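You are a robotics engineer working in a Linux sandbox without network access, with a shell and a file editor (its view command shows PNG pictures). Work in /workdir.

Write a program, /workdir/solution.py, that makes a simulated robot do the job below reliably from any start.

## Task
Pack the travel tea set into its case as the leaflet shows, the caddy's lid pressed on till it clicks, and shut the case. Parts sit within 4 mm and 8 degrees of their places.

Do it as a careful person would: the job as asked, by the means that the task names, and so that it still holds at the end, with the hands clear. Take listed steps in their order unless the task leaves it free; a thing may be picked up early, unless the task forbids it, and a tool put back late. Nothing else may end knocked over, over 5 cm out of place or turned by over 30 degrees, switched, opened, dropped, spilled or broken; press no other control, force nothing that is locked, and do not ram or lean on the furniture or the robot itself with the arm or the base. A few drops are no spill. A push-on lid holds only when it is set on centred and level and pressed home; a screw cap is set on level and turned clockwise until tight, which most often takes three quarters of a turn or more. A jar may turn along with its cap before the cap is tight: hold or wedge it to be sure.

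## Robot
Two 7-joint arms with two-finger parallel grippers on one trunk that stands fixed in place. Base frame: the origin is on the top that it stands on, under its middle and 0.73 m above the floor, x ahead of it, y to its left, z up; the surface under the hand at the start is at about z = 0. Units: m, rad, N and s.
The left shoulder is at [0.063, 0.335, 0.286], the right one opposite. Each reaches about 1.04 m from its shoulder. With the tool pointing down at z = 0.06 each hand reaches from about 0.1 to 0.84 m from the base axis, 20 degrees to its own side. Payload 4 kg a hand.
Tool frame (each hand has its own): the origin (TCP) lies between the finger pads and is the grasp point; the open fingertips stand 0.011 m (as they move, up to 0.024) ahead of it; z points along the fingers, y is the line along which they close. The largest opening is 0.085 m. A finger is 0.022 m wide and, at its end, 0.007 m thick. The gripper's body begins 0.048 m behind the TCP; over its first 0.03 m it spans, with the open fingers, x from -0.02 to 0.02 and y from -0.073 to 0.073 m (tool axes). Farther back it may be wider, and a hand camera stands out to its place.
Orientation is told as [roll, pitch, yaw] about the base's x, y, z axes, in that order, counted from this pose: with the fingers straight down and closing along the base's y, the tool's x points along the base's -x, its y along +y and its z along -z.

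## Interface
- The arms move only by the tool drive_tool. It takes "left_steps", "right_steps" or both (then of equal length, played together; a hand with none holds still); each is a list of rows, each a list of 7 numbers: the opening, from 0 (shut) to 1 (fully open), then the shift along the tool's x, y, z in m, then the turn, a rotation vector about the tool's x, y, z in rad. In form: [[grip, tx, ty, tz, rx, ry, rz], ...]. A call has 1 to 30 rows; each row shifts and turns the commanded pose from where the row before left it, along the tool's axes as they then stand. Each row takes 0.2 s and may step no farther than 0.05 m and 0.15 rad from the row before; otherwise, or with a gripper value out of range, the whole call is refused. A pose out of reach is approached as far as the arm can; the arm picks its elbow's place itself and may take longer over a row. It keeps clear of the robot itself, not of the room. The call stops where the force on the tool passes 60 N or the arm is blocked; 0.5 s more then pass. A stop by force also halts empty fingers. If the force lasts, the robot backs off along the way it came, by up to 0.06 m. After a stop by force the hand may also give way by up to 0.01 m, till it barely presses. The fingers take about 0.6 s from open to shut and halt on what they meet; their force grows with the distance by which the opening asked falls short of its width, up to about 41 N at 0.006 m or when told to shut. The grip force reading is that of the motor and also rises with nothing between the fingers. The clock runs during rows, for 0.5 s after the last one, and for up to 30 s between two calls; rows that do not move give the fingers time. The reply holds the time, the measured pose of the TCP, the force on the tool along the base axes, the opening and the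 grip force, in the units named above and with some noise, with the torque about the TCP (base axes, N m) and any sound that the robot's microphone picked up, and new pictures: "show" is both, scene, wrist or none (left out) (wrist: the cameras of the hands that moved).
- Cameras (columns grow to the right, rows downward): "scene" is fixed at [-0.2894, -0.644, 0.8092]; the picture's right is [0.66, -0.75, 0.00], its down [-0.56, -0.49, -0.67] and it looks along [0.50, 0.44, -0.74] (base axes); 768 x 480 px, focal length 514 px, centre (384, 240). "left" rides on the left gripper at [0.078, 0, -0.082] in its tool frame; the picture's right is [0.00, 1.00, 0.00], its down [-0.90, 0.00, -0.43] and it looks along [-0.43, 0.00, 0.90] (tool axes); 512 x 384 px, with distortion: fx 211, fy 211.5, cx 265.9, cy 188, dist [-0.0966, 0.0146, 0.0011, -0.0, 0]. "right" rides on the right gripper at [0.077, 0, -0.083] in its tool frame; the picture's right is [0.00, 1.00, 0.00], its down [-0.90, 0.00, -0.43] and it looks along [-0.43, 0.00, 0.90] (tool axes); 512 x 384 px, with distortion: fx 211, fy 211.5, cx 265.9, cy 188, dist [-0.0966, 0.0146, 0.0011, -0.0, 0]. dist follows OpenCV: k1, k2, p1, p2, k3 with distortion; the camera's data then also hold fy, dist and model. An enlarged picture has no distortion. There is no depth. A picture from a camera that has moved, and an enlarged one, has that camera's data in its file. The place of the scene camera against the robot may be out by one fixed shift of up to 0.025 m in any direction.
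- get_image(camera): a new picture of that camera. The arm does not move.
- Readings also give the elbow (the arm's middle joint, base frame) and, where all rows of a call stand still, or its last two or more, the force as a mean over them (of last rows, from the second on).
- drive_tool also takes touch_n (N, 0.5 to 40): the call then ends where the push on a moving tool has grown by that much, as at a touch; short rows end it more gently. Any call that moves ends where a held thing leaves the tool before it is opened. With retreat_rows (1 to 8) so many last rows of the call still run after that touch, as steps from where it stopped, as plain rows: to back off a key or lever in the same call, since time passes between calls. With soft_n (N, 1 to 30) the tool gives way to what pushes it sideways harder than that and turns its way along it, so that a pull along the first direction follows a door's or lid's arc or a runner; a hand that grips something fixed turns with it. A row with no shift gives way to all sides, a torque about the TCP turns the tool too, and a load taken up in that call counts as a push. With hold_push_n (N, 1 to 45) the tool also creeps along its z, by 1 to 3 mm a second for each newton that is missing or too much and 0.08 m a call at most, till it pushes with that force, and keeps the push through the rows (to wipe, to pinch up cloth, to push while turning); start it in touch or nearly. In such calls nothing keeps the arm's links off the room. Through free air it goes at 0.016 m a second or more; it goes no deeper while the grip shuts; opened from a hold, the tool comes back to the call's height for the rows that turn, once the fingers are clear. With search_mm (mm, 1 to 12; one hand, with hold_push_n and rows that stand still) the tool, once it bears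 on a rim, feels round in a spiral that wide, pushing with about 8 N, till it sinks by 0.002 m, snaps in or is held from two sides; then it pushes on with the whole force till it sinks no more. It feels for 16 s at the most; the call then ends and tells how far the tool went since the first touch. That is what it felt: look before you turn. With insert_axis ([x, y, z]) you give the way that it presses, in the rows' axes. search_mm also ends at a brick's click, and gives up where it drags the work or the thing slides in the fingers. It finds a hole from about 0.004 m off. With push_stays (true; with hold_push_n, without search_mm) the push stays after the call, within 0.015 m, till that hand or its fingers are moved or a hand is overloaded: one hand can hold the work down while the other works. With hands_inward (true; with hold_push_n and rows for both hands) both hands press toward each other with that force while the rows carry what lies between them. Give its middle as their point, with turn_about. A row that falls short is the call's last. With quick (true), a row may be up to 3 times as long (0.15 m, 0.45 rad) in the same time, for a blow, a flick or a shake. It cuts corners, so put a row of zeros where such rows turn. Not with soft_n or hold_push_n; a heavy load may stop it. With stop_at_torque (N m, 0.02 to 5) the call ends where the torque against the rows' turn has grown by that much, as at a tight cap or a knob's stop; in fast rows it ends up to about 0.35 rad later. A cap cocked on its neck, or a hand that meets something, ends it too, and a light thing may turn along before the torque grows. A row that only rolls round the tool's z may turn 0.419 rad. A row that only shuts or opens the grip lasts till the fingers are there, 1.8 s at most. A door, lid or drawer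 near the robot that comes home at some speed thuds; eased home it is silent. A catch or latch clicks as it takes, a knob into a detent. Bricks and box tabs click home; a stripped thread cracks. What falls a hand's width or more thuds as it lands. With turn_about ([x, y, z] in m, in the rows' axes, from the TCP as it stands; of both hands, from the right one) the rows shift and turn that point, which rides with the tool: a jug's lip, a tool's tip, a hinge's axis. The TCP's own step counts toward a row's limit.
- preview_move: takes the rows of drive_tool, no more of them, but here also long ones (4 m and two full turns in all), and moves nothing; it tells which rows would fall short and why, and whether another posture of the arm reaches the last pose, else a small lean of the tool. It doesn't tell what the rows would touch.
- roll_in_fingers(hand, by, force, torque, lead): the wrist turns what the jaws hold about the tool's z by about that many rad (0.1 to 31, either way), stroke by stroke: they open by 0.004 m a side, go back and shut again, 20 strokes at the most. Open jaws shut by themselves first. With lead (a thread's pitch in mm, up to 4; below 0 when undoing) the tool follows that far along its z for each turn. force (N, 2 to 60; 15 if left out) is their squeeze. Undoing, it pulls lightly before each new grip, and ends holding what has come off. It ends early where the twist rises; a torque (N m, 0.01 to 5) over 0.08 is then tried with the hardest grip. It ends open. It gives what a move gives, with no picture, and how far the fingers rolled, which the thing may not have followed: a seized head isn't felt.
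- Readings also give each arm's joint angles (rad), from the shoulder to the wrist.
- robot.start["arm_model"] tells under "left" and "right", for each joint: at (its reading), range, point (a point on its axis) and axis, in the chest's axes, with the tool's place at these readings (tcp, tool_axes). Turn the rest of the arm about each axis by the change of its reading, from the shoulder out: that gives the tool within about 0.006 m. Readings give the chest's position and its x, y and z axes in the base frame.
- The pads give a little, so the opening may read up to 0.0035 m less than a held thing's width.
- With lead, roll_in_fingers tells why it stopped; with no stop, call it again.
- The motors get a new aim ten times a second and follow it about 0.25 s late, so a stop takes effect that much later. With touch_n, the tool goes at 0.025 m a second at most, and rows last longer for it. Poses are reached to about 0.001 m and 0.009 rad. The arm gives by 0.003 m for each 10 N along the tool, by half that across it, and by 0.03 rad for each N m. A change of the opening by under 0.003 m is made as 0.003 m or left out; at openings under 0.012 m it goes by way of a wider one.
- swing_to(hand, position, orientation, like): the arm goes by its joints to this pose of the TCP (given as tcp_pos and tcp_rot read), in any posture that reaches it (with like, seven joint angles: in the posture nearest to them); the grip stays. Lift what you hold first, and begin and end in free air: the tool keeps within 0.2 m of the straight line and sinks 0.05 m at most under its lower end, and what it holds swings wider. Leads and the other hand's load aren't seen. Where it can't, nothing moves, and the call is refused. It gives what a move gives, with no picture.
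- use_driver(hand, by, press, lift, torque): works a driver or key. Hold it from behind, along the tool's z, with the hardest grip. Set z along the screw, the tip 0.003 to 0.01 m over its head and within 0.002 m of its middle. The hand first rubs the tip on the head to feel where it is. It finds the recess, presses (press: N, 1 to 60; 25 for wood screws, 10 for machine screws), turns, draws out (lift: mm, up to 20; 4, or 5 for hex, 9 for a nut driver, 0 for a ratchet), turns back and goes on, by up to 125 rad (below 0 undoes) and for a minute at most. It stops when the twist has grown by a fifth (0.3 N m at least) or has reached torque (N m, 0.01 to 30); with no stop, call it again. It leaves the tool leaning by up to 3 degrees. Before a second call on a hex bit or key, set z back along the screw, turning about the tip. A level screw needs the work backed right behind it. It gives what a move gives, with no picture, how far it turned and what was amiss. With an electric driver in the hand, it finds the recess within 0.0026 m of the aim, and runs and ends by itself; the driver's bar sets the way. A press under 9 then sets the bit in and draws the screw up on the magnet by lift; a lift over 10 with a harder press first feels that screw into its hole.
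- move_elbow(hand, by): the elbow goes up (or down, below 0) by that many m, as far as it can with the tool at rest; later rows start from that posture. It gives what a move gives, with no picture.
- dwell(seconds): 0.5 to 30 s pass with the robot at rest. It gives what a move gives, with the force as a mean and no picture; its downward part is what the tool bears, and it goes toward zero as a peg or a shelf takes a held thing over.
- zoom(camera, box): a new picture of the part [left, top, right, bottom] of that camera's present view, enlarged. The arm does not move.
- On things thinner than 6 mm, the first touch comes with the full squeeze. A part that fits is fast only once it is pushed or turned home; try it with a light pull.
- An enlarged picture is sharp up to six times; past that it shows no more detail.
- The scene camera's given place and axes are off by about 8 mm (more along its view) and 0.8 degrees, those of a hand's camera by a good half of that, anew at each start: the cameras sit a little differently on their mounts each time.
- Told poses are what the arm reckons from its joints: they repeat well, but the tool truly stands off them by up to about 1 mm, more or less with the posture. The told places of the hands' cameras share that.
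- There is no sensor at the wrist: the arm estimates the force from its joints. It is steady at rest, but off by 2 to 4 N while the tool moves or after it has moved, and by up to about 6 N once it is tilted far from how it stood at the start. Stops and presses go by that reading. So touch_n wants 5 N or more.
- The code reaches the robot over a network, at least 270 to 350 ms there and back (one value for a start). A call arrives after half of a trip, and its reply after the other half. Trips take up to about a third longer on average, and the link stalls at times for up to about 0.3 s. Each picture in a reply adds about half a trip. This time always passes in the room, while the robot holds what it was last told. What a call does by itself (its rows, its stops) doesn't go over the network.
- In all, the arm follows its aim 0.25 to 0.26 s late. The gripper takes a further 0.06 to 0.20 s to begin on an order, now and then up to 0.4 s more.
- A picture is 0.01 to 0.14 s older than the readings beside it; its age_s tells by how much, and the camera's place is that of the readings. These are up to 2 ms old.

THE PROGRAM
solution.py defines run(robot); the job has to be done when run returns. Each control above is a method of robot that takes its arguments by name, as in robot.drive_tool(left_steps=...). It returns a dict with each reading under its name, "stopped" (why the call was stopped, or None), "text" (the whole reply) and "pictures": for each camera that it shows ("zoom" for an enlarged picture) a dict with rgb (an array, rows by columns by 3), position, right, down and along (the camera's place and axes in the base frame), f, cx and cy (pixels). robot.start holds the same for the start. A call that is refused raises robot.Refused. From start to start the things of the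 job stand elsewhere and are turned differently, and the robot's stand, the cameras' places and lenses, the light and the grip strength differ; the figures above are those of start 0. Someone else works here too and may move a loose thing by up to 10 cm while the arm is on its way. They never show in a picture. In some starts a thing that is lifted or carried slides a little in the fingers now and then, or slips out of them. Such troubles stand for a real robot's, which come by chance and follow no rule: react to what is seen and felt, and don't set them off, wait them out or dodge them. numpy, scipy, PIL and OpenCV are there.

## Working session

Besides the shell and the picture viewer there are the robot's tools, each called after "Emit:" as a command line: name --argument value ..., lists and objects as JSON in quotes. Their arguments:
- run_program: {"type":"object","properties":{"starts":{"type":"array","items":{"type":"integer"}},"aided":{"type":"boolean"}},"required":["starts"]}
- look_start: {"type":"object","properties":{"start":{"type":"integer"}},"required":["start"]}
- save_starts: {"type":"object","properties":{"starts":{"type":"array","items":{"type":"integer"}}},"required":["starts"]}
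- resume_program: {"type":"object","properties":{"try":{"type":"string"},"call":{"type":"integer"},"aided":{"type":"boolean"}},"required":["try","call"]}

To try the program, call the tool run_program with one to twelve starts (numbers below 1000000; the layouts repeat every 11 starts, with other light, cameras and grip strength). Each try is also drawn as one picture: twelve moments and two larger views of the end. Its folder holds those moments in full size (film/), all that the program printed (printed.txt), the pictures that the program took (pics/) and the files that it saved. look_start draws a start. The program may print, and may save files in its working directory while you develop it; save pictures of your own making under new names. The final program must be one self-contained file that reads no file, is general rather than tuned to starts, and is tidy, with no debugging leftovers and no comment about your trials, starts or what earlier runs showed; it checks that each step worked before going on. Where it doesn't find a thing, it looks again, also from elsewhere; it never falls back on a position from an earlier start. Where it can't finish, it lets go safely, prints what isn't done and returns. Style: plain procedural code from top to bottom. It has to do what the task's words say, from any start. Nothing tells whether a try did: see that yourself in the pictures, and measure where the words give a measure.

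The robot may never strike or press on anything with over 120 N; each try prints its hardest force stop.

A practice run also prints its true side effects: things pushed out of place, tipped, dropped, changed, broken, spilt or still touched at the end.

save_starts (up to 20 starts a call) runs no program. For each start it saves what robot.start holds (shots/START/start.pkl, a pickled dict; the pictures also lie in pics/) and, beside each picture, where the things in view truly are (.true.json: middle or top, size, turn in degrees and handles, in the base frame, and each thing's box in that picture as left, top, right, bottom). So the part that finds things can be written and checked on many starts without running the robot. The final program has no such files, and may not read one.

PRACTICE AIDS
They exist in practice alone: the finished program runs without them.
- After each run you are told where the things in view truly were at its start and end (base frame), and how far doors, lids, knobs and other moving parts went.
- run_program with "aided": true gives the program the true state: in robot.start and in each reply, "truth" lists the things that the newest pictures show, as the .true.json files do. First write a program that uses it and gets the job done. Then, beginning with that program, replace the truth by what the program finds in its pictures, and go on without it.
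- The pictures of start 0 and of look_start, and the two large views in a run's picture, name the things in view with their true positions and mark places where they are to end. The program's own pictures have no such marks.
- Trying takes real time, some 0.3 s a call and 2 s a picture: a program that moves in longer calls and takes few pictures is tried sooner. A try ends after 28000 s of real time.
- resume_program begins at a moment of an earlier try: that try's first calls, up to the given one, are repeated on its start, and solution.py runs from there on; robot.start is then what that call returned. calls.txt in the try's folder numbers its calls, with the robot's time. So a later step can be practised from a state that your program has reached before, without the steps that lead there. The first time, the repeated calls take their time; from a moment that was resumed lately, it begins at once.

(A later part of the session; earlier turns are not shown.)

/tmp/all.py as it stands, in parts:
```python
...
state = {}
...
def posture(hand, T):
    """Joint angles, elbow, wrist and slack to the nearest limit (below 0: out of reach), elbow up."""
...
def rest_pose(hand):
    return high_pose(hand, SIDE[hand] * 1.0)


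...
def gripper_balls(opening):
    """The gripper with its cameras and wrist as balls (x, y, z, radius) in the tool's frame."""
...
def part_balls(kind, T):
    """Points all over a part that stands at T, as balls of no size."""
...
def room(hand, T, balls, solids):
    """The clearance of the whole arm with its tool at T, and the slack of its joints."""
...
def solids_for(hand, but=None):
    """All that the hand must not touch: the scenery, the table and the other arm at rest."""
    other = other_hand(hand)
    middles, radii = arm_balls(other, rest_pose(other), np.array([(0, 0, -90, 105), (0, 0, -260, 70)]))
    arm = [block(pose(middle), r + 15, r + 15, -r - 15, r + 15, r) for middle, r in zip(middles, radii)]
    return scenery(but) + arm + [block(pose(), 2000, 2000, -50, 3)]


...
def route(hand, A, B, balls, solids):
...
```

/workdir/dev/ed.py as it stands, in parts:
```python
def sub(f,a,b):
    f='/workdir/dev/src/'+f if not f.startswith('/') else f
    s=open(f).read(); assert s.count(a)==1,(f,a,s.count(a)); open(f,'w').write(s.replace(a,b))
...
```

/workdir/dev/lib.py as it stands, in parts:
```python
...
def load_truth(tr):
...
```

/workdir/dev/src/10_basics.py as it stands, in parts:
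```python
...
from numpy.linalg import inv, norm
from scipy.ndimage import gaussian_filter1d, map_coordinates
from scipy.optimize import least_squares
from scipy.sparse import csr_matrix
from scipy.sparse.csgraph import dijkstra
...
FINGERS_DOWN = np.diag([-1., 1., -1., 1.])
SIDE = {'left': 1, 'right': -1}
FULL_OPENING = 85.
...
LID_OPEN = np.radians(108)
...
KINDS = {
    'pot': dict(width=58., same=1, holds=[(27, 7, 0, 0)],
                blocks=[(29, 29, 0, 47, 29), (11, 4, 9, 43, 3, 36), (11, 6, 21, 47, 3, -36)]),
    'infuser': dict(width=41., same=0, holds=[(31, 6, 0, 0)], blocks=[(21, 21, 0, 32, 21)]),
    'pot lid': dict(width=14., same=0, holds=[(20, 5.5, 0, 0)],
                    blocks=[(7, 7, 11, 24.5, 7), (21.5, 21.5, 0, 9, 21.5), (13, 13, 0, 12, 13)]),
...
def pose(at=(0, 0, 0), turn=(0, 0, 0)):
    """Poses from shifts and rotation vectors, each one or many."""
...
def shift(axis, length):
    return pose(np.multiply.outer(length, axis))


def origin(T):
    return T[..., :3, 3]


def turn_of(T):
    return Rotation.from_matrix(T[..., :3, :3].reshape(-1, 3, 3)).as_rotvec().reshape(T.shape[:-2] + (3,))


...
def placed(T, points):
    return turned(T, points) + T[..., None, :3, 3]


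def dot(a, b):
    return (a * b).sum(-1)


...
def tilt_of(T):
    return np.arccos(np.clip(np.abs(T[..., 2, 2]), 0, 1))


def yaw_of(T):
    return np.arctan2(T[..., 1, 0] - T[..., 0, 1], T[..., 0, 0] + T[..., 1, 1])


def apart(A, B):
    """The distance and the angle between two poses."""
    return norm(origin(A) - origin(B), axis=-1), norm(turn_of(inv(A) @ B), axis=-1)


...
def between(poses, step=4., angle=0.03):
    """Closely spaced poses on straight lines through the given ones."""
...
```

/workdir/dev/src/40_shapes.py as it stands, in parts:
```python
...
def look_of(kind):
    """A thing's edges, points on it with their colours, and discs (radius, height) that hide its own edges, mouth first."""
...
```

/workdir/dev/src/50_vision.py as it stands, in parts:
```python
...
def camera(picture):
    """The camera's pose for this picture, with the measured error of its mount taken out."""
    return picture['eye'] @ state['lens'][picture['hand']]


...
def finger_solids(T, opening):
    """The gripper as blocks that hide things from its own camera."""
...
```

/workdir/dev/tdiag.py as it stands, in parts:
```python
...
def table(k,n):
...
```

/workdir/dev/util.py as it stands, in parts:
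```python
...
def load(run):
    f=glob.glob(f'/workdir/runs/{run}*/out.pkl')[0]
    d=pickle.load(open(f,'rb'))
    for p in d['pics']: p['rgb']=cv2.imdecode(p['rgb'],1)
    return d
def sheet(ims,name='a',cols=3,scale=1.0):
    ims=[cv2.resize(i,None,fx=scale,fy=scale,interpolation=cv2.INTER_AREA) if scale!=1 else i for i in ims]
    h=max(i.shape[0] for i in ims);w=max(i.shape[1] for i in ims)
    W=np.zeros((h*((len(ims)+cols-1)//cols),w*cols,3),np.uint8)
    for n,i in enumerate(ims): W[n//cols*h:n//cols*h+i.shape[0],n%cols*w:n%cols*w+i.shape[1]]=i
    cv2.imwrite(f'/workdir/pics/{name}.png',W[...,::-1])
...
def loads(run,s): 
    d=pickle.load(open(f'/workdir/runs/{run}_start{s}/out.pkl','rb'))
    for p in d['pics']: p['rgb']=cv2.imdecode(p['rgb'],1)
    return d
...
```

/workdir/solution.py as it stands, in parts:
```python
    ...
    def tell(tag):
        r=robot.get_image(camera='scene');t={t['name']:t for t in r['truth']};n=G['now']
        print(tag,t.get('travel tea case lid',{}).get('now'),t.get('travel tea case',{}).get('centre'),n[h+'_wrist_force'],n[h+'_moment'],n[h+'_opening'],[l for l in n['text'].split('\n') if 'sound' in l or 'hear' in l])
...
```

```bash
cd /workdir/dev; cat src/50_vision.py lib.py util.py base.py
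```

```text
# ---------------------------------------------------------------- measuring in pictures

def camera(picture):
    """The camera's pose for this picture, with the measured error of its mount taken out."""
    return picture['eye'] @ state['lens'][picture['hand']]


def pixels(picture, points):
    """Where points, given in the camera's frame, lie in the picture."""
    return points[..., :2] / np.maximum(points[..., 2:], 1) * picture['f'] + picture['centre']


def in_picture(picture, spots, margin=3):
    return ((spots > margin) & (spots < np.array(picture['rgb'].shape[1::-1]) - 1 - margin)).all(-1)


def finger_solids(T, opening):
    """The gripper as blocks that hide things from its own camera."""
    tip, half = fingertip(opening), opening / 2
    solids = [block(T, 20, 75, -110, -50)]
    for side in (1, -1):
        solids += [block(T @ shift(Y, side * (half + middle)), length, width, tip - back, tip - front)
                   for middle, length, width, back, front in
                   ((4, 11.5, 3.8, 40, -0.5), (11, 8, 5, 40, 5), (20, 14, 12, 45, 30), (20, 20, 22, 75, 40))]
    return solids


def in_sight(eye, points, solids):
    """Whether the straight ways from the points to the eye are free."""
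    ways = eye - points
    steps = np.r_[2, np.arange(4, 60, 3), np.arange(60, norm(ways, axis=-1).max(initial=0) - 30, 7)]
    return clearance(points[:, None] + unit(ways)[:, None] * steps[:, None], 0., solids, 1.) > 0.2


def facing(kind, T):
    """The numbers of the edge samples that a thing shows to a camera in whose frame it stands at T."""
    edges, _, discs = look_of(kind)
    sight, shows = origin(inv(T)) - edges[:, 0], edges[:, 6, 0]
    shown = (dot(edges[:, 3], sight) > 0) * 1 + (dot(edges[:, 4], sight) > 0) == shows
    for radius, height in discs[::-1]:
        share = (height - edges[:, 0, 2]) / sight[:, 2]
        under = (share > 0) & (norm((edges[:, 0] + share[:, None] * sight)[:, :2], axis=1) < radius)
        shown = np.where(shows == INSIDE, under, shown & ~under)
    return np.flatnonzero(shown)


def edge_peaks(picture, edges, width):
    """The best places for each edge (camera frame) within width of it: offsets in mm, and strengths."""
    points = edges[:, 0]
    across = unit(np.cross(edges[:, 1], points))
    across *= np.where(dot(across, edges[:, 2]) < 0, -1, 1)[:, None]
    scale = picture['f'] / points[:, 2] / norm(across[:, :2], axis=1)
    half = int(np.clip(2 * width * np.median(scale), 5, 70)) + 5
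    steps = np.arange(-half, half + 1) * 0.5
    spots = pixels(picture, points)[:, None] + unit(across[:, :2])[:, None] * steps[:, None]
    aside = unit(across[:, 1::-1] * [1, -1])[:, None] * np.clip(0.6 * np.median(scale), 0.6, 2)
    colours = sum(cv2.remap(picture['rgb'], (spots + k * aside).astype(np.float32), None, cv2.INTER_LINEAR,
                            borderMode=cv2.BORDER_REPLICATE) for k in (-1, 0, 1)) / 3
    level = gaussian_filter1d(colours, 8, axis=1) + 12
    change = 5 * gaussian_filter1d(colours, 1.6, axis=1, order=1) / level
    cues = edges[:, 5, None]
    rise = np.where(cues.any(-1), dot(change, cues), norm(change, axis=-1) * 0.58)
    before, here, after = rise[:, 3:-5], rise[:, 4:-4], rise[:, 5:-3]
    height = np.where((here > before) & (here >= after), here, 0).clip(0)
    fine = 0.25 * (before - after) / np.minimum(before - 2 * here + after, -1e-9)
    best = np.argsort(-height, axis=1)[:, :4]
    height, offset = (np.take_along_axis(a, best, 1) for a in (height, steps[4:-4] + fine.clip(-0.5, 0.5)))
    return across, offset / scale[:, None], height ** 2 / (height ** 2 + 0.05 ** 2), 1 / scale


def agreement(offsets, strengths, tolerance):
    """For each edge sample, how well its best peak agrees, and that peak's offset."""
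    weights = strengths * np.exp(-0.5 * (offsets / tolerance[:, None]) ** 2)
    best = weights.argmax(-1)[..., None]
    return np.take_along_axis(weights, best, -1)[..., 0], np.take_along_axis(offsets, best, -1)[..., 0]


def shown_edges(kind, picture, T, solids):
    """The edges, in their own frame, that this picture shows of a thing at T in the camera's frame."""
    edges = look_of(kind)[0][facing(kind, T)]
    total = len(edges)
    edges = edges[in_picture(picture, pixels(picture, placed(T, edges[:, 0])))]
    points = placed(camera(picture) @ T, edges[:, 0])
    edges = edges[in_sight(origin(camera(picture)), points, solids + picture['fingers'])]
    return edges, len(edges) / max(total, 1)


def adjust(kind, pictures, place, spreads, solids, widths):
    """Finds the numbers, expected to be 0 give or take their spreads, at which place(numbers, picture)
    puts a thing's edges on those in the pictures. Also returns the share of its edges that agree and
    the share that is in view, both in the last picture."""
    spreads, guess, dice = np.array(spreads, float), np.zeros(len(spreads)), np.random.default_rng(0)
    for width in widths:
        rows = []
        for picture in pictures:
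            T = place(guess * spreads, picture)
            edges, shown = shown_edges(kind, picture, T, solids)
            if len(edges) >= 8:
                across, offsets, strengths, pixel = edge_peaks(picture, moved(T, edges), width)
                nudged = np.array([place((guess + 0.01 * e) * spreads, picture) for e in np.eye(len(guess))])
                slopes = 100 * dot(placed(nudged - T, edges[:, 0]), across).T
                rows.append((slopes, offsets, strengths, 0.2 + 0.4 * pixel))
        if len(edges) < 8:
            return guess * spreads, 0., shown
        slopes, offsets, strengths, tolerance = (np.concatenate(column) for column in zip(*rows))
        tries = 48 if width > 1.5 else 1
        chosen = (strengths * dice.random((tries, *strengths.shape))).argmax(-1)
        weights = np.take_along_axis(strengths, chosen.T, 1).T * (dice.random(chosen.shape) < 12 / len(slopes))
        weights[0], misses = 0, np.take_along_axis(offsets, chosen.T, 1).T
        steps, blur = np.zeros((tries, len(guess))), 0
        for blur in (width / 3, width / 5, width / 8, width / 12, 0, 0):
            weighted = slopes.T * (weights / tolerance ** 2 / 2)[:, None]
            pull = dot(weighted, misses[:, None]) - (guess + steps) * (weights.any(1)[:, None])
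            steps = steps + np.linalg.solve(weighted @ slopes + np.eye(len(guess)), pull[..., None])[..., 0]
            weights, misses = agreement(offsets - (steps @ slopes.T)[..., None], strengths, tolerance + blur)
        best = np.argmax(weights.mean(1) - 0.003 * dot(guess + steps, guess + steps))
        guess = guess + steps[best]
    return guess * spreads, weights[best, -len(edges):].mean(), shown


def fit(kind, pictures, T, spreads, solids, widths=(7, 3, 1), pivot=None):
    """Refines a thing's pose; the spreads are for shifts and turns in the pivot's frame."""
    pivot = T if pivot is None else pivot
    rest = inv(pivot) @ T
    numbers, score, shown = adjust(kind, pictures, lambda n, p: inv(camera(p)) @ pivot @ pose(n[:3], n[3:]) @ rest,
                                   spreads, solids, widths)
    return pivot @ pose(numbers[:3], numbers[3:]) @ rest, score, shown


import glob,json,time,sys,pickle
exec(compile(''.join(open(f).read() for f in sorted(glob.glob('/workdir/dev/src/*.py'))),'/tmp/all.py','exec'))
open('/tmp/all.py','w').write(''.join(open(f).read() for f in sorted(glob.glob('/workdir/dev/src/*.py'))))
from util import load,loads,sheet,truth_of,STARTS
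np.set_printoptions(precision=2,suppress=True,linewidth=200)
NAMES={'little clay pot':('pot',23.5),'infuser basket':('infuser',16),'clay pot lid':('pot lid',12.2),'glass tea pitcher':('pitcher',31),'small tea caddy':('caddy',28),'caddy lid':('caddy lid',8),'small clay cup':('cup',16),'bamboo tea scoop':('scoop',7.5)}
MID={k:h for k,h in NAMES.values()}
def conv(p):
    eye=np.eye(4);eye[:3,:3]=np.c_[p['right'],p['down'],p['along']];eye[:3,3]=np.array(p['position'])*1e3
    u,_,v=np.linalg.svd(eye[:3,:3]);eye[:3,:3]=u@v
    T=p['tool'].copy();T[:3,3]*=1e3
    return dict(eye=eye,hand=p['hand'],f=p['f'],centre=np.array([p['cx'],p['cy']]),rgb=p['rgb'].astype(np.float32),fingers=finger_solids(T,p['opening']*1e3),tag=p['tag'],tool=T,truth=p.get('truth'))
def load_truth(tr):
    bs=[t for t in tr if 'board' in t['name']]
    boards=[pose(np.array(t['centre'])*1e3,Z*np.radians(t.get('yaw',0))) for t in bs]
    state.update(parts=[],load=None,hand='left',lid=LID_OPEN,aim={h:rest_pose(h) for h in SIDE},leaflet=None)
    for t in tr:
        c=np.array(t['centre'])*1e3;yaw=np.radians(t.get('yaw',0))
        if t['name']=='travel tea case': state['case']=pose(c*[1,1,0],Z*yaw)
        elif 'leaflet' in t['name']: state['leaflet']=pose(c*[1,1,0],Z*yaw)@shift(Y,-96.5)
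        elif t['name'] in NAMES:
            k,h=NAMES[t['name']];i=np.argmin([norm(origin(b)-c) for b in boards]);b=boards[i]
            l=origin(inv(b)@pose(c));a=np.argmax(np.abs(l[:2])-np.array(bs[i]['size'][:2])*500);out=b[:3,a]*np.sign(l[a])
            state['parts'].append(dict(kind=k,pose=pose(c,np.cross(Z,out)*np.radians(t.get('tilt',0)))@about(Z,yaw)@shift(Z,-h),packed=False,truth=t))
def draw(kind,p,T,solids=[],s=1,im=None,crop=False):
    if im is None: im=cv2.resize((255*(p['rgb']/255)**0.7).astype(np.uint8),None,fx=s,fy=s,interpolation=cv2.INTER_CUBIC)
    C=inv(camera(p))@T;e,_=shown_edges(kind,p,C,solids)
    if len(e)<3: return im
    a,o,st,px=edge_peaks(p,moved(C,e),1);w,_=agreement(o,st,0.2+0.4*px)
    U=(pixels(p,placed(C,e[:,0]))+0.5)*s-0.5
    for u,ww in zip(U,w): cv2.circle(im,tuple((u*16).astype(int)),14,(0,255,0) if ww>0.5 else (255,0,0),-1,cv2.LINE_AA,4)
    if crop:
        c=(U.min(0)+U.max(0))/2;r=(U.max(0)-U.min(0)).max()*0.58
        im=cv2.warpAffine(im,np.array([[crop/2/r,0,crop/2-c[0]*crop/2/r],[0,crop/2/r,crop/2-c[1]*crop/2/r]]),(crop,crop),flags=cv2.INTER_CUBIC)
    return im
def setup(s,run='008'):
    d=loads(run,s);load_truth(truth_of(d));lens,res=pickle.load(open('/workdir/dev/lens.pkl','rb'))[s]
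    state['lens']=lens;state['case']=res['right'];return d
def part_pics(d,part):
    t=part['truth'];o=[]
    for p in d['pics']:
        if p['tag'].startswith('part '+t['name']):
            c=conv(p);u=pixels(c,placed(inv(camera(c)),np.array([t['centre']])*1e3))[0]
            if norm(u-[256,192])<70: o.append(c)
    return o
import pickle,glob,cv2,numpy as np
def load(run):
    f=glob.glob(f'/workdir/runs/{run}*/out.pkl')[0]
    d=pickle.load(open(f,'rb'))
    for p in d['pics']: p['rgb']=cv2.imdecode(p['rgb'],1)
    return d
def sheet(ims,name='a',cols=3,scale=1.0):
    ims=[cv2.resize(i,None,fx=scale,fy=scale,interpolation=cv2.INTER_AREA) if scale!=1 else i for i in ims]
    h=max(i.shape[0] for i in ims);w=max(i.shape[1] for i in ims)
    W=np.zeros((h*((len(ims)+cols-1)//cols),w*cols,3),np.uint8)
    for n,i in enumerate(ims): W[n//cols*h:n//cols*h+i.shape[0],n%cols*w:n%cols*w+i.shape[1]]=i
    cv2.imwrite(f'/workdir/pics/{name}.png',W[...,::-1])
STARTS=[0,1,2,3,4,5,6,7,8,20,10]
def loads(run,s): 
    d=pickle.load(open(f'/workdir/runs/{run}_start{s}/out.pkl','rb'))
    for p in d['pics']: p['rgb']=cv2.imdecode(p['rgb'],1)
    return d
def truth_of(d):
    seen={}
    for tr in [d['start']['truth']]+[p['truth'] for p in d['pics'] if p.get('truth')]:
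        for t in tr: seen[(t['name'],tuple(np.round(t['centre'],3)))]=t
    return list(seen.values())
import numpy as np, pickle, cv2
from scipy.spatial.transform import Rotation as Rot
UP=np.array([0.,0,1]); R0=np.diag([-1.,1,-1])
CAM=np.array([0.078,0,-0.082]);ALONG=np.array([-0.431,0,0.902])
G={}
def turn(v): return Rot.from_rotvec(v).as_matrix()
def rot_of(rpy): return Rot.from_euler('xyz',rpy).as_matrix()@R0
def rpy_of(R): return Rot.from_matrix(R@R0).as_euler('xyz')
def pose(R,p):
    T=np.eye(4);T[:3,:3]=R;T[:3,3]=p;return T
def P_(p,pitch=0,yaw=0): return pose(rot_of([0,pitch,yaw]),p)
def tool(h): return pose(rot_of(G['now'][h+'_tcp_rot']),G['now'][h+'_tcp_pos'])
def begin(robot):
    G['robot']=robot;G['now']=robot.start;G['aim']={h:tool(h) for h in('left','right')};G['grip']={'left':1.,'right':1.};G['out']=[]
def go(h,Ts,step=0.045,**kw):
    if not isinstance(Ts,list): Ts=[Ts]
    rows=[];A=G['aim'][h]
    for B in Ts:
        rv=Rot.from_matrix(A[:3,:3].T@B[:3,:3]).as_rotvec();d=B[:3,3]-A[:3,3]
        n=int(max(1,np.ceil(np.linalg.norm(d)/step),np.ceil(np.linalg.norm(rv)/0.14)))
        for i in range(n): rows.append([float(x) for x in [G['grip'][h],*((A[:3,:3]@turn(rv*i/n)).T@d/n),*(rv/n)]])
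        A=B
    for i in range(0,len(rows),30):
        r=G['now']=G['robot'].drive_tool(**{h+'_steps':rows[i:i+30]},**kw)
        if r['stopped']:
            print('STOP',r['stopped']);G['aim'][h]=tool(h);return r
    G['aim'][h]=A
    E=np.linalg.inv(A)@tool(h)
    if G.get('verbose',1): print(h,A[:3,3].round(3),'err',((tool(h)-A)[:3,3]*1e3).round(1),(Rot.from_matrix(E[:3,:3]).as_rotvec()*1e3).round(0),r[h+'_joint angles'],r[h+'_wrist_force'])
    return r
def grip(h,g):
    G['grip'][h]=g;G['now']=G['robot'].drive_tool(**{h+'_steps':[[g,0,0,0,0,0,0]]});return G['now']
def swing(h,T,like=None):
    kw={} if like is None else {'like':[float(x) for x in like]}
    G['now']=G['robot'].swing_to(hand=h,position=[float(x) for x in T[:3,3]],orientation=[float(x) for x in rpy_of(T[:3,:3])],**kw);G['aim'][h]=T
    if G.get('verbose',1): print('swing',h,T[:3,3].round(3),((tool(h)-T)[:3,3]*1e3).round(1),G['now'][h+'_joint angles'],G['now']['stopped'])
def fk(h,q):
    m=G['robot'].start['arm_model'][h];T=np.eye(4);pts=[];ax=[]
    for i in range(7):
        a=np.array(m['axis'][i]);p=np.array(m['point'][i])
        pts.append(T[:3,:3]@p+T[:3,3]);ax.append(T[:3,:3]@a)
        R=turn(a/np.linalg.norm(a)*(q[i]-m['at'][i]));T=T@pose(R,p-R@p)
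    T=T@pose(np.array(m['tool_axes']).T,m['tcp']);c=np.array(G['robot'].start['chest position']);T[:3,3]+=c
    return T,np.array(pts)+c,np.array(ax)
def ik(h,T):
    best=None
    S=np.array([0.06,0.33 if h=='left' else -0.33]);W=T[:3,3]-0.31*T[:3,2];phi=np.arctan2(W[1]-S[1],W[0]-S[0]);s=1 if h=='left' else -1
    yaw=np.arctan2(-T[0,1],T[1,1])
    q=np.array([-s*phi,0.4,0,1.6,0,1.1,s*((phi-yaw)%(2*np.pi)-np.pi)])
    for it in range(60):
        F,p,a=fk(h,q);e=np.r_[T[:3,3]-F[:3,3],Rot.from_matrix(T[:3,:3]@F[:3,:3].T).as_rotvec()]
        J=np.vstack([np.cross(a,F[:3,3]-p).T,a.T]);J[:,2]=0
        d=J.T@np.linalg.solve(J@J.T+1e-4*np.eye(6),e);q+=d*min(1,0.4/np.abs(d).max())
        if np.linalg.norm(e)<1e-4: break
    q[6]=(q[6]+np.pi)%(2*np.pi)-np.pi
    m=np.array(G['robot'].start['arm_model'][h]['range'])
    return q if np.linalg.norm(e)<1e-3 and (q>m[:,0]+0.03).all() and (q<m[:,1]-0.03).all() else None
def shot(h,box=None,tag=''):
    if box is None:
        r=G['robot'].get_image(camera=h);p=r['pictures'][h]
    else:
        r=G['robot'].zoom(camera=h,box=[float(x) for x in np.clip(box,0,[512,384,512,384])]);p=r['pictures']['zoom']
    p=dict(p,hand=h,tag=tag,tool=tool(h),q=G['now'][h+'_joint angles'],opening=G['now'][h+'_opening'],truth=r.get('truth'));G['out'].append(p)
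    return p
def box_at(h,P,rad):
    c=G['robot'].start['pictures'][h];T=tool(h);d=T[:3,:3].T@(np.array(P)-T[:3,3])-CAM
    z=d@ALONG;x=d[1]/z;y=d@[-0.902,0,-0.431]/z;r2=x*x+y*y;k=c['dist'];s=1+k[0]*r2+k[1]*r2*r2
    u,v=c['f']*x*s+c['cx'],c['fy']*y*s+c['cy'];w=c['f']*rad/z
    return [u-w*4/3,v-w,u+w*4/3,v+w]
def campose(P,dist,pitch,yaw,up=0.0):
    R=rot_of([0,pitch,yaw]);a=turn(np.array([0,up,0]))@ALONG
    return pose(R,np.array(P)-dist*R@a-R@CAM)
def dump():
    for p in G['out']: p['rgb']=cv2.imencode('.png',p['rgb'])[1]
    pickle.dump({'pics':G['out'],'start':{k:v for k,v in G['robot'].start.items() if k!='pictures'},'cams':{h:{k:v for k,v in p.items() if k!='rgb'} for h,p in G['robot'].start['pictures'].items()}},open('out.pkl','wb'))
```

View /workdir/start0/pics/000_scene.png

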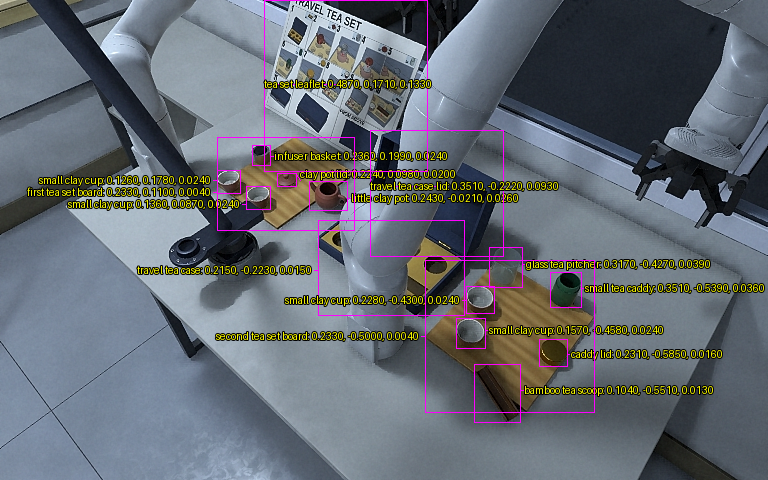

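```bash
cd /workdir/dev; cat > /tmp/a.py <<'E'
from lib import *
d=loads('008',0)
from collections import Counter
print([ (p['tag'],p['hand'],p['rgb'].shape[:2],round(p['f'])) for p in d['pics']])
ims=[p['rgb'] for p in d['pics'] if p['tag'].startswith('survey')]
for s in (1,):
    d=loads('008',s); ims+=[p['rgb'] for p in d['pics'] if p['tag'].startswith('survey')]
sheet(ims,cols=4,scale=0.9)
print(d['cams'].keys(), d['cams']['left'].keys())
E
PYTHONPATH=. python /tmp/a.py; ls /workdir/runs /workdir/shots
```

```text
/workdir/runs:
002_start8
003_start9
004_start9
005_start10
007_start9
008_start0
008_start1
008_start10
008_start2
008_start20
008_start3
008_start4
008_start5
008_start6
008_start7
008_start8
009_start10
010_start9
011_start9

/workdir/shots:
0
1
10
11
12
19
2
3
4
5
6
7
8
9Traceback (most recent call last):
  File "/tmp/a.py", line 1, in <module>
    from lib import *
  File "/workdir/dev/lib.py", line 2, in <module>
    exec(compile(''.join(open(f).read() for f in sorted(glob.glob('/workdir/dev/src/*.py'))),'/tmp/all.py','exec'))
    ~~~~^^^^^^^^^^^^^^^^^^^^^^^^^^^^^^^^^^^^^^^^^^^^^^^^^^^^^^^^^^^^^^^^^^^^^^^^^^^^^^^^^^^^^^^^^^^^^^^^^^^^^^^^^^^
  File "/tmp/all.py", line 10, in <module>
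    import cv2
ModuleNotFoundError: No module named 'cv2'
```

```bash
cd /workdir/dev; echo $PYTHONPATH; cp /tmp/a.py t.py; python t.py
```

```text
[('wide', 'left', (384, 512), 211), ('survey', 'left', (384, 512), 332), ('part infuser basket [0.236, 0.199, 0.024]', 'left', (384, 512), 1693), ('part clay pot lid [0.224, 0.098, 0.02]', 'left', (384, 512), 1662), ('part small clay cup [0.126, 0.178, 0.024]', 'left', (384, 512), 1815), ('part small clay cup [0.136, 0.087, 0.024]', 'left', (384, 512), 1745), ('wide', 'left', (384, 512), 211), ('survey', 'left', (384, 512), 332), ('part little clay pot [0.243, -0.021, 0.026]', 'left', (384, 512), 1405), ('part infuser basket [0.236, 0.199, 0.024]', 'left', (384, 512), 1608), ('part clay pot lid [0.224, 0.098, 0.02]', 'left', (384, 512), 1712), ('part small clay cup [0.126, 0.178, 0.024]', 'left', (384, 512), 1762), ('part small clay cup [0.136, 0.087, 0.024]', 'left', (384, 512), 1806), ('finger', 'left', (384, 512), 1169), ('finger', 'left', (384, 512), 1169), ('cal', 'left', (384, 512), 542), ('cal', 'left', (384, 512), 543), ('cal', 'left', (384, 512), 544), ('wide', 'right', (384, 512), 211), ('survey', 'right', (384, 512), 332), ('part little clay pot [0.243, -0.021, 0.026]', 'right', (384, 512), 1258), ('part glass tea pitcher [0.317, -0.427, 0.039]', 'right', (384, 512), 1467), ('part small tea caddy [0.351, -0.539, 0.036]', 'right', (384, 512), 1320), ('part small clay cup [0.157, -0.458, 0.024]', 'right', (384, 512), 1739), ('part small clay cup [0.228, -0.43, 0.024]', 'right', (384, 512), 1667), ('wide', 'right', (384, 512), 211), ('survey', 'right', (384, 512), 332), ('part glass tea pitcher [0.317, -0.427, 0.039]', 'right', (384, 512), 1467), ('part small tea caddy [0.351, -0.539, 0.036]', 'right', (384, 512), 1454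), ('part small clay cup [0.157, -0.458, 0.024]', 'right', (384, 512), 1773), ('part small clay cup [0.228, -0.43, 0.024]', 'right', (384, 512), 1667), ('part bamboo tea scoop [0.104, -0.551, 0.013]', 'right', (384, 512), 1581), ('part caddy lid [0.231, -0.585, 0.016]', 'right', (384, 512), 1742), ('finger', 'right', (384, 512), 1169), ('finger', 'right', (384, 512), 1169), ('cal', 'right', (384, 512), 542), ('cal', 'right', (384, 512), 544), ('cal', 'right', (384, 512), 543), ('cal', 'right', (384, 512), 542), ('cal', 'right', (384, 512), 650)]
dict_keys(['scene', 'right', 'left']) dict_keys(['position', 'right', 'down', 'along', 'f', 'cx', 'cy', 'fy', 'dist', 'model', 'age_s'])
```

View /workdir/pics/a.png

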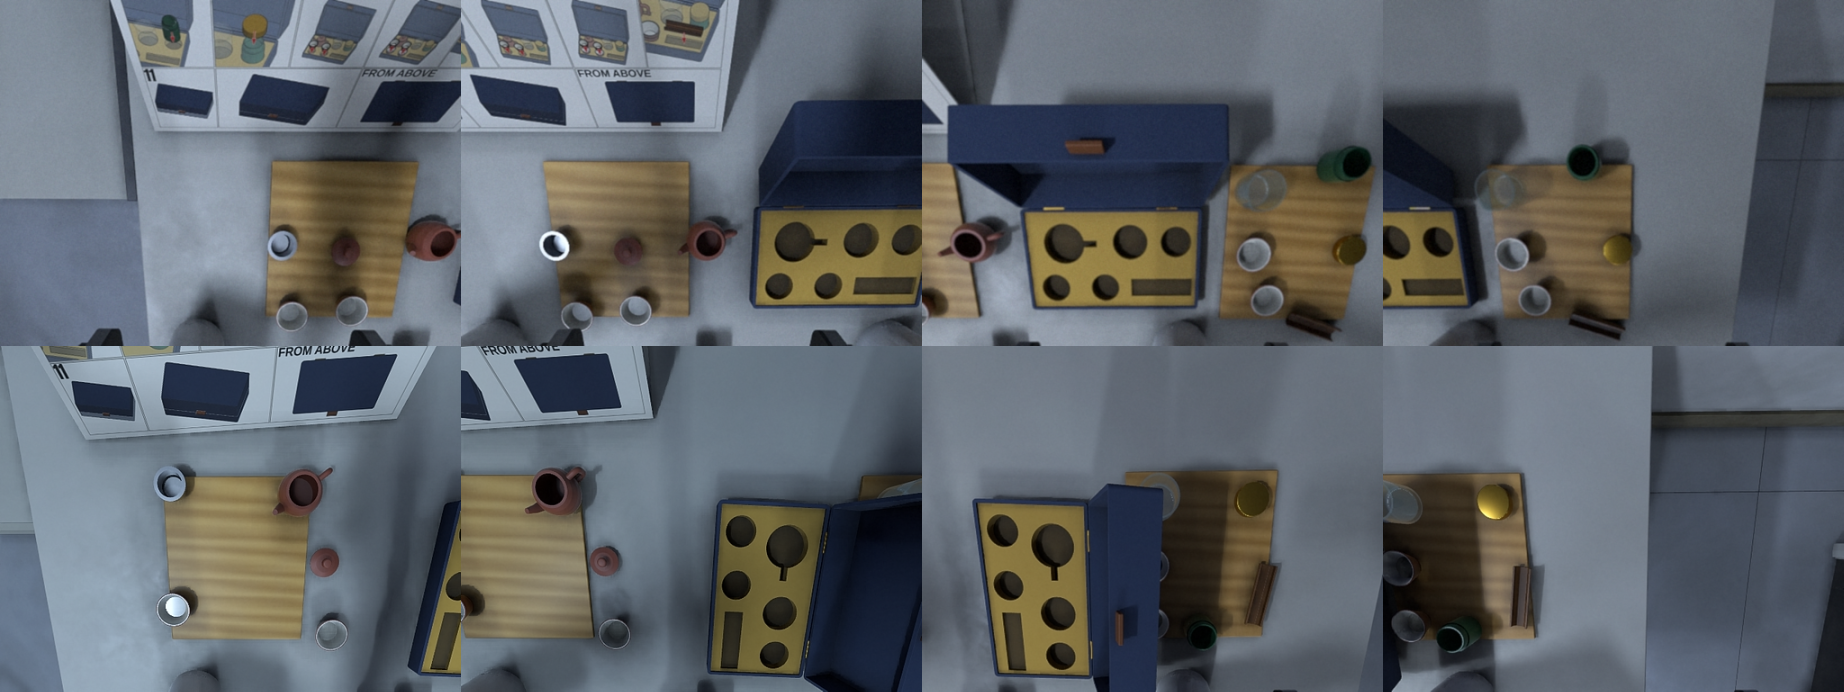

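```bash
cd /workdir/dev; cat > t.py <<'E'
from lib import *
d=loads('008',0)
for p in d['pics'][:4]: print(p['tag'],p['along'],p['right'],p['position'],p['f'],p['cx'],p['cy'],[k for k in p if k not in('rgb',)])
print(d['cams']['left'])
L=json.load(open('layouts.json'))
for k,v in L.items():
    load_truth(v['things'])
    P=np.array([origin(p['pose']) for p in state['parts']])
    print(k,'case',origin(state['case'])[:2],round(np.degrees(yaw_of(state['case']))),'leaf',origin(state['leaflet'])[:2],round(np.degrees(yaw_of(state['leaflet']))),'x',P[:,0].min().round(),P[:,0].max().round(),'y',P[:,1].min().round(),P[:,1].max().round(),[(p['kind'],round(np.degrees(tilt_of(p['pose'])))) for p in state['parts'] if tilt_of(p['pose'])>0.02])
    print('    ',v['start']['left_tcp_pos'],v['start']['right_tcp_pos'],v['start']['left_joint angles'],v['start']['right_joint angles']) if isinstance(v['start'],dict) else None
E
python t.py; cat ed.py
```

```text
wide [-0.29  0.   -0.96] [-0. -1. -0.] [0.31 0.27 0.47] 211.0 265.9 188.0 ['position', 'right', 'down', 'along', 'f', 'cx', 'cy', 'fy', 'dist', 'model', 'age_s', 'hand', 'tag', 'tool', 'q', 'opening', 'truth']
survey [-0.29  0.   -0.96] [-0. -1. -0.] [0.31 0.27 0.47] 332.4 255.7 318.8 ['position', 'right', 'down', 'along', 'f', 'cx', 'cy', 'age_s', 'hand', 'tag', 'tool', 'q', 'opening', 'truth']
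part infuser basket [0.236, 0.199, 0.024] [-0.29  0.   -0.96] [-0. -1. -0.] [0.31 0.27 0.47] 1693.0 -20.1 411.1 ['position', 'right', 'down', 'along', 'f', 'cx', 'cy', 'age_s', 'hand', 'tag', 'tool', 'q', 'opening', 'truth']
part clay pot lid [0.224, 0.098, 0.02] [-0.29  0.   -0.96] [-0. -1. -0.] [0.31 0.27 0.47] 1661.8 -382.5 367.4 ['position', 'right', 'down', 'along', 'f', 'cx', 'cy', 'age_s', 'hand', 'tag', 'tool', 'q', 'opening', 'truth']
{'position': array([ 0.46, -0.03,  0.37]), 'right': array([0., 1., 0.]), 'down': array([ 0.9 , -0.  ,  0.43]), 'along': array([ 0.43,  0.  , -0.9 ]), 'f': 211.0, 'cx': 265.9, 'cy': 188.0, 'fy': 211.5, 'dist': array([-0.1 ,  0.01,  0.  , -0.  ,  0.  ]), 'model': 'radial', 'age_s': 0.044}
0 case [ 215. -223.] -89 leaf [390.5 171. ] -90 x 106.0 351.0 y -585.0 199.0 [('pot', 9), ('scoop', 15)]
     [0.5423, -0.0322, 0.2888] [0.4298, -0.618, 0.2462] [0.569, 0.768, -0.199, 0.787, 0.138, 1.597, 2.431] [-0.478, 0.431, 0.278, 1.518, -0.122, 1.208, -2.367]
1 case [ 236. -112.] 177 leaf [460.63 256.95] -87 x 177.0 388.0 y -442.0 354.0 []
     [0.3604, 0.1081, 0.352] [0.4336, -0.1519, 0.2732] [0.314, 0.169, -0.382, 1.541, 0.061, 1.445, 2.442] [-0.051, 0.361, -0.682, 1.616, 0.237, 1.248, 2.468]
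2 case [ 309. -123.] -163 leaf [516.63 272.95] -87 x 203.0 413.0 y -492.0 305.0 [('cup', 18), ('scoop', 14)]
     [0.4387, 0.1384, 0.2891] [0.4761, -0.2623, 0.3305] [-0.072, 0.398, -0.778, 1.543, 0.284, 1.318, 2.402] [-0.609, 0.564, -1.316, 1.442, 0.545, 1.545, 2.464]
3 case [ 263. -236.] -88 leaf [454.63  35.95] -87 x 157.0 394.0 y -613.0 221.0 [('infuser', 22), ('scoop', 8), ('caddy lid', 16)]
     [0.5355, -0.0913, 0.2494] [0.4258, -0.4604, 0.345] [0.747, 0.866, 0.073, 0.702, -0.056, 1.576, 2.442] [0.384, 0.234, 0.939, 1.555, -0.19, 1.447, -2.576]
4 case [ 291. -235.] -87 leaf [508.63 170.95] -87 x 214.0 460.0 y -610.0 217.0 [('caddy', 19)]
     [0.3755, -0.0142, 0.2783] [0.3995, -0.4182, 0.3297] [0.782, 0.405, -0.066, 1.44, 0.026, 1.299, 2.292] [0.918, 0.38, 1.628, 1.707, -0.382, 1.466, -2.382]
5 case [ 253. -170.] -179 leaf [394.56 100.37] -92 x 111.0 355.0 y -604.0 197.0 [('caddy', 21)]
     [0.3757, -0.0193, 0.2493] [0.4414, -0.4789, 0.3236] [0.564, 0.469, -0.417, 1.482, 0.195, 1.232, 2.136] [0.295, 0.305, 0.915, 1.548, -0.244, 1.407, -2.505]
6 case [ 277. -190.] 172 leaf [448.5 182. ] -90 x 174.0 409.0 y -536.0 271.0 [('infuser', 22), ('cup', 22)]
     [0.5418, 0.0406, 0.3307] [0.46, -0.426, 0.2729] [0.41, 0.649, -0.3, 0.888, 0.18, 1.623, 2.499] [0.478, 0.382, 1.011, 1.665, -0.339, 1.283, -2.545]
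7 case [ 320. -122.] -168 leaf [519.63 187.95] -87 x 235.0 449.0 y -503.0 316.0 [('cup', 29)]
     [0.4186, 0.1898, 0.2599] [0.4296, -0.1642, 0.3257] [-0.169, 0.309, -0.702, 1.731, 0.213, 1.18, 2.55] [-0.141, 0.318, -0.771, 1.513, 0.223, 1.4, 2.499]
8 case [ 471. -329.] 110 leaf [403.51 169.32] -89 x 113.0 324.0 y -737.0 224.0 []
     [0.5443, -0.0011, 0.32] [0.46, -0.5956, 0.2986] [0.541, 0.712, -0.15, 0.787, 0.099, 1.646, 2.494] [-0.253, 0.443, 0.532, 1.363, -0.222, 1.395, -2.36]
9 case [ 282. -137.] -92 leaf [528.56 259.37] -92 x 217.0 461.0 y -491.0 322.0 [('infuser', 27), ('cup', 25)]
     [0.4366, 0.1447, 0.2856] [0.4799, -0.255, 0.3424] [0.063, 0.337, -0.541, 1.573, 0.178, 1.279, 2.512] [-0.559, 0.534, -1.25, 1.395, 0.504, 1.562, 2.496]
10 case [ 282. -237.] -82 leaf [513.5 130. ] -90 x 206.0 436.0 y -595.0 156.0 [('scoop', 11)]
     [0.5402, -0.0578, 0.2912] [0.4319, -0.5764, 0.328] [0.623, 0.817, -0.173, 0.681, 0.126, 1.651, 2.41] [-0.258, 0.34, 0.478, 1.407, -0.154, 1.433, -2.407]
def sub(f,a,b):
    f='/workdir/dev/src/'+f if not f.startswith('/') else f
    s=open(f).read(); assert s.count(a)==1,(f,a,s.count(a)); open(f,'w').write(s.replace(a,b))
def cut(f,a,b,new):
    f='/workdir/dev/src/'+f if not f.startswith('/') else f
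    s=open(f).read(); assert s.count(a)==1,(f,a,s.count(a)); i=s.index(a); j=s.index(b,i+1) if b else len(s); open(f,'w').write(s[:i]+new+s[j:])
```

```bash
cd /workdir/dev; cat > src/60_robot.py <<'E'
# ---------------------------------------------------------------- working the robot

def call(control, **arguments):
    state['now'] = {**state['now'], **getattr(state['robot'], control)(**arguments)}
    return state['now']


def reading(name):
    return np.array(state['now'][state['hand'] + '_' + name])


def tool_pose():
    return pose(1000 * reading('tcp_pos'), Rotation.from_euler('xyz', reading('tcp_rot')).as_rotvec()) @ FINGERS_DOWN


def aim():
    """The pose that the working hand was last told."""
    return state['aim'][state['hand']]


def drive(poses, **options):
    """Leads the working hand through the poses, a row for each. Returns why it stopped early, or None."""
    hand = state['hand']
    for chunk in np.split(poses, range(30, len(poses), 30)):
        steps = inv(np.concatenate([[aim()], chunk[:-1]])) @ chunk
        rows = np.c_[np.full(len(chunk), state['grip'][hand] / FULL_OPENING), origin(steps) / 1000, turn_of(steps)]
        stopped = call('drive_tool', **{hand + '_steps': rows.tolist()}, **options)['stopped']
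        state['aim'][hand] = tool_pose() if stopped or 'hold_push_n' in options else chunk[-1]
        if state['load'] and 1000 * reading('opening') < KINDS[state['load']['kind']]['width'] / 3:
            state['load'], state['missed'] = None, origin(tool_pose())
            raise RuntimeError('a part slipped out of the fingers')
        if stopped:
            return stopped
    return None


def set_grip(opening):
    """Opens or shuts the fingers and returns the opening at which they halt."""
    if opening != state['grip'][state['hand']]:
        state['grip'][state['hand']] = opening
        drive(aim()[None])
    return 1000 * reading('opening')


def glide(T, step=10., **options):
    """Moves the tool straight to T, making up for how it stands off its aim."""
    return drive(between([aim(), T @ inv(tool_pose()) @ aim()], step, step / 200)[1:], **options)


def align(T):
    """Brings the tool to T as exactly as its readings tell."""
    for _ in range(4):
        distance, angle = apart(tool_pose(), T)
        if distance > 0.25 or angle > 0.004:
            if glide(T, 5.):
                raise RuntimeError('the hand met something')


def tool_balls():
    balls, load = gripper_balls(1000 * reading('opening')), state['load']
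    return np.vstack([balls, part_balls(load['kind'], load['pose'])]) if load else balls


def follow(path, gaps):
    """Drives along a close path, slowly where the gaps to things are small."""
    distances, angles = apart(path[:-1], path[1:])
    near = minimum_filter1d(gaps, 11)[1:]
    time = np.cumsum(np.maximum(distances / np.clip(1.2 * near, 9, 36), angles / np.clip(near / 250, 0.05, 0.11)))
    if drive(path[1:][np.r_[np.diff(time.astype(int)) > 0, True]]):
        raise RuntimeError('the arm met something on its way')
    distance, angle = apart(tool_pose(), aim())
    if distance > 4 or angle > 0.03:
        state['aim'][state['hand']] = tool_pose()
        raise RuntimeError('the arm fell short of its aim')


def travel(T):
    """Takes the working hand, with what it holds, to T. Returns False if there is no free way."""
    hand, balls = state['hand'], tool_balls()
    solids = solids_for(hand)
    path = route(hand, aim(), T, balls, solids)
    if path is not None:
        for leg in np.split(path, range(90, len(path) - 20, 90)):
            raise_elbow()
            leg = between([aim(), *leg])
            follow(leg, room(hand, leg, balls, solids)[0])
        raise_elbow()
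    return path is not None


def raise_elbow():
    """Brings the elbow back to the posture that the planning takes for granted."""
    if norm(1000 * reading('elbow') - posture(state['hand'], aim())[1]) > 60:
        call('move_elbow', hand=state['hand'], by=0.3)
        state['aim'][state['hand']] = tool_pose()


def park():
    if not travel(rest_pose(state['hand'])):
        raise RuntimeError('there is no free way to the rest pose')


def take_hand(hand):
    """Makes this the working hand; the other one rests meanwhile."""
    if hand != state['hand']:
        park()
        state['hand'] = hand


def frame_of(picture):
    axes = Rotation.from_matrix(np.c_[picture['right'], picture['down'], picture['along']])
    return pose(1000 * np.array(picture['position']), axes.as_rotvec())


def eye_at(hand, T):
    """Where the hand's camera is with the tool at T."""
    return T @ state['mount'][hand] @ state['lens'][hand]


def look(points):
    """An enlarged picture of the points from the working hand's camera."""
    hand, size = state['hand'], np.array([512., 384.])
    wide = state['robot'].start['pictures'][hand]
    rays = placed(inv(eye_at(hand, tool_pose())), points)
    flat = rays[:, :2] / np.maximum(rays[:, 2], 0.5 * norm(rays, axis=1))[:, None]
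    flat *= np.polyval([wide['dist'][1], wide['dist'][0], 1], dot(flat, flat))[:, None]
    spots = np.clip(flat * wide['f'] + [wide['cx'], wide['cy']], 0, size)
    half = size / 2 * np.clip(max(np.ptp(spots, axis=0) / size), 1 / 6, 0.99)
    middle = np.clip((spots.min(0) + spots.max(0)) / 2, half + 1, size - half - 1)
    picture = call('zoom', camera=hand, box=[*(middle - half).tolist(), *(middle + half).tolist()])['pictures']['zoom']
    return dict(eye=frame_of(picture), hand=hand, f=picture['f'], centre=np.array([picture['cx'], picture['cy']]),
                rgb=np.asarray(picture['rgb'], np.float32), fingers=finger_solids(tool_pose(), 1000 * reading('opening')))


def around(kind, T, margin):
    """Points that enclose a thing with that margin."""
    points = placed(T, look_of(kind)[0][::5, 0])
    return np.vstack([points + margin * way for way in (X, Y, -X, -Y)])


def begin(robot):
    """Takes the start's readings and parks both arms, by ways that lie above everything on the table."""
    state.update(robot=robot, now=robot.start, case=None, lid=LID_OPEN, leaflet=None, parts=[], load=None, missed=None,
                 aim={}, mount={}, lens={hand: pose() for hand in SIDE}, grip=dict.fromkeys(SIDE, FULL_OPENING))
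    for hand in SIDE:
        state['hand'] = hand
        state['aim'][hand], state['mount'][hand] = tool_pose(), inv(tool_pose()) @ frame_of(robot.start['pictures'][hand])
    for hand in sorted(SIDE, key=lambda h: -SIDE[h] * state['aim'][h][1, 3]):
        state['hand'] = hand
        glide(shift(Z, 380 - aim()[2, 3]) @ aim(), 30.)
        park()


E
python - <<'E'
from ed import *
sub('10_basics.py','from scipy.ndimage import gaussian_filter1d, map_coordinates\nfrom scipy.optimize import least_squares\n','from scipy.ndimage import gaussian_filter1d, minimum_filter1d\n')
E
cat > build.sh <<'E'
#!/bin/bash
# usage: build.sh [dev files...]  -> solution.py
cd /workdir/dev
cat src/*.py "$@" > /workdir/solution.py
python -c "import ast;ast.parse(open('/workdir/solution.py').read())" && wc -l /workdir/solution.py
E
chmod +x build.sh; cat tcal.py | head -40
```

```text
from lib import *
out={}
for s in STARTS:
    d=loads('008',s);load_truth(truth_of(d));state['lens']={h:np.eye(4) for h in SIDE};case0=state['case'];res={}
    for h in SIDE:
        state['hand']=h;t0=time.time()
        ps=[conv(p) for p in d['pics'] if p['hand']==h and p['tag'] in('cal','survey')]
        ps=[p for p in ps if len(shown_edges('case',p,inv(camera(p))@case0,scenery('case'))[0])>100]
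        if not ps: continue
        n,sc,sh=adjust('case',ps,lambda n,p:inv(p['eye']@pose(n[3:6],n[6:]))@case0@pose((n[0],n[1],0),Z*n[2]),[10,10,.05,3,3,3,.006,.006,.006],scenery('case'),(14,7,3,1,1))
        state['lens'][h]=pose(n[3:6],n[6:]);res[h]=case0@pose((n[0],n[1],0),Z*n[2])
        print(s,h,len(ps),n*[1,1,1e3,1,1,1,1e3,1e3,1e3],round(sc,2),round(sh,2),'%.1fs'%(time.time()-t0))
    out[s]=(state['lens'],res)
pickle.dump(out,open('lens.pkl','wb'))
```

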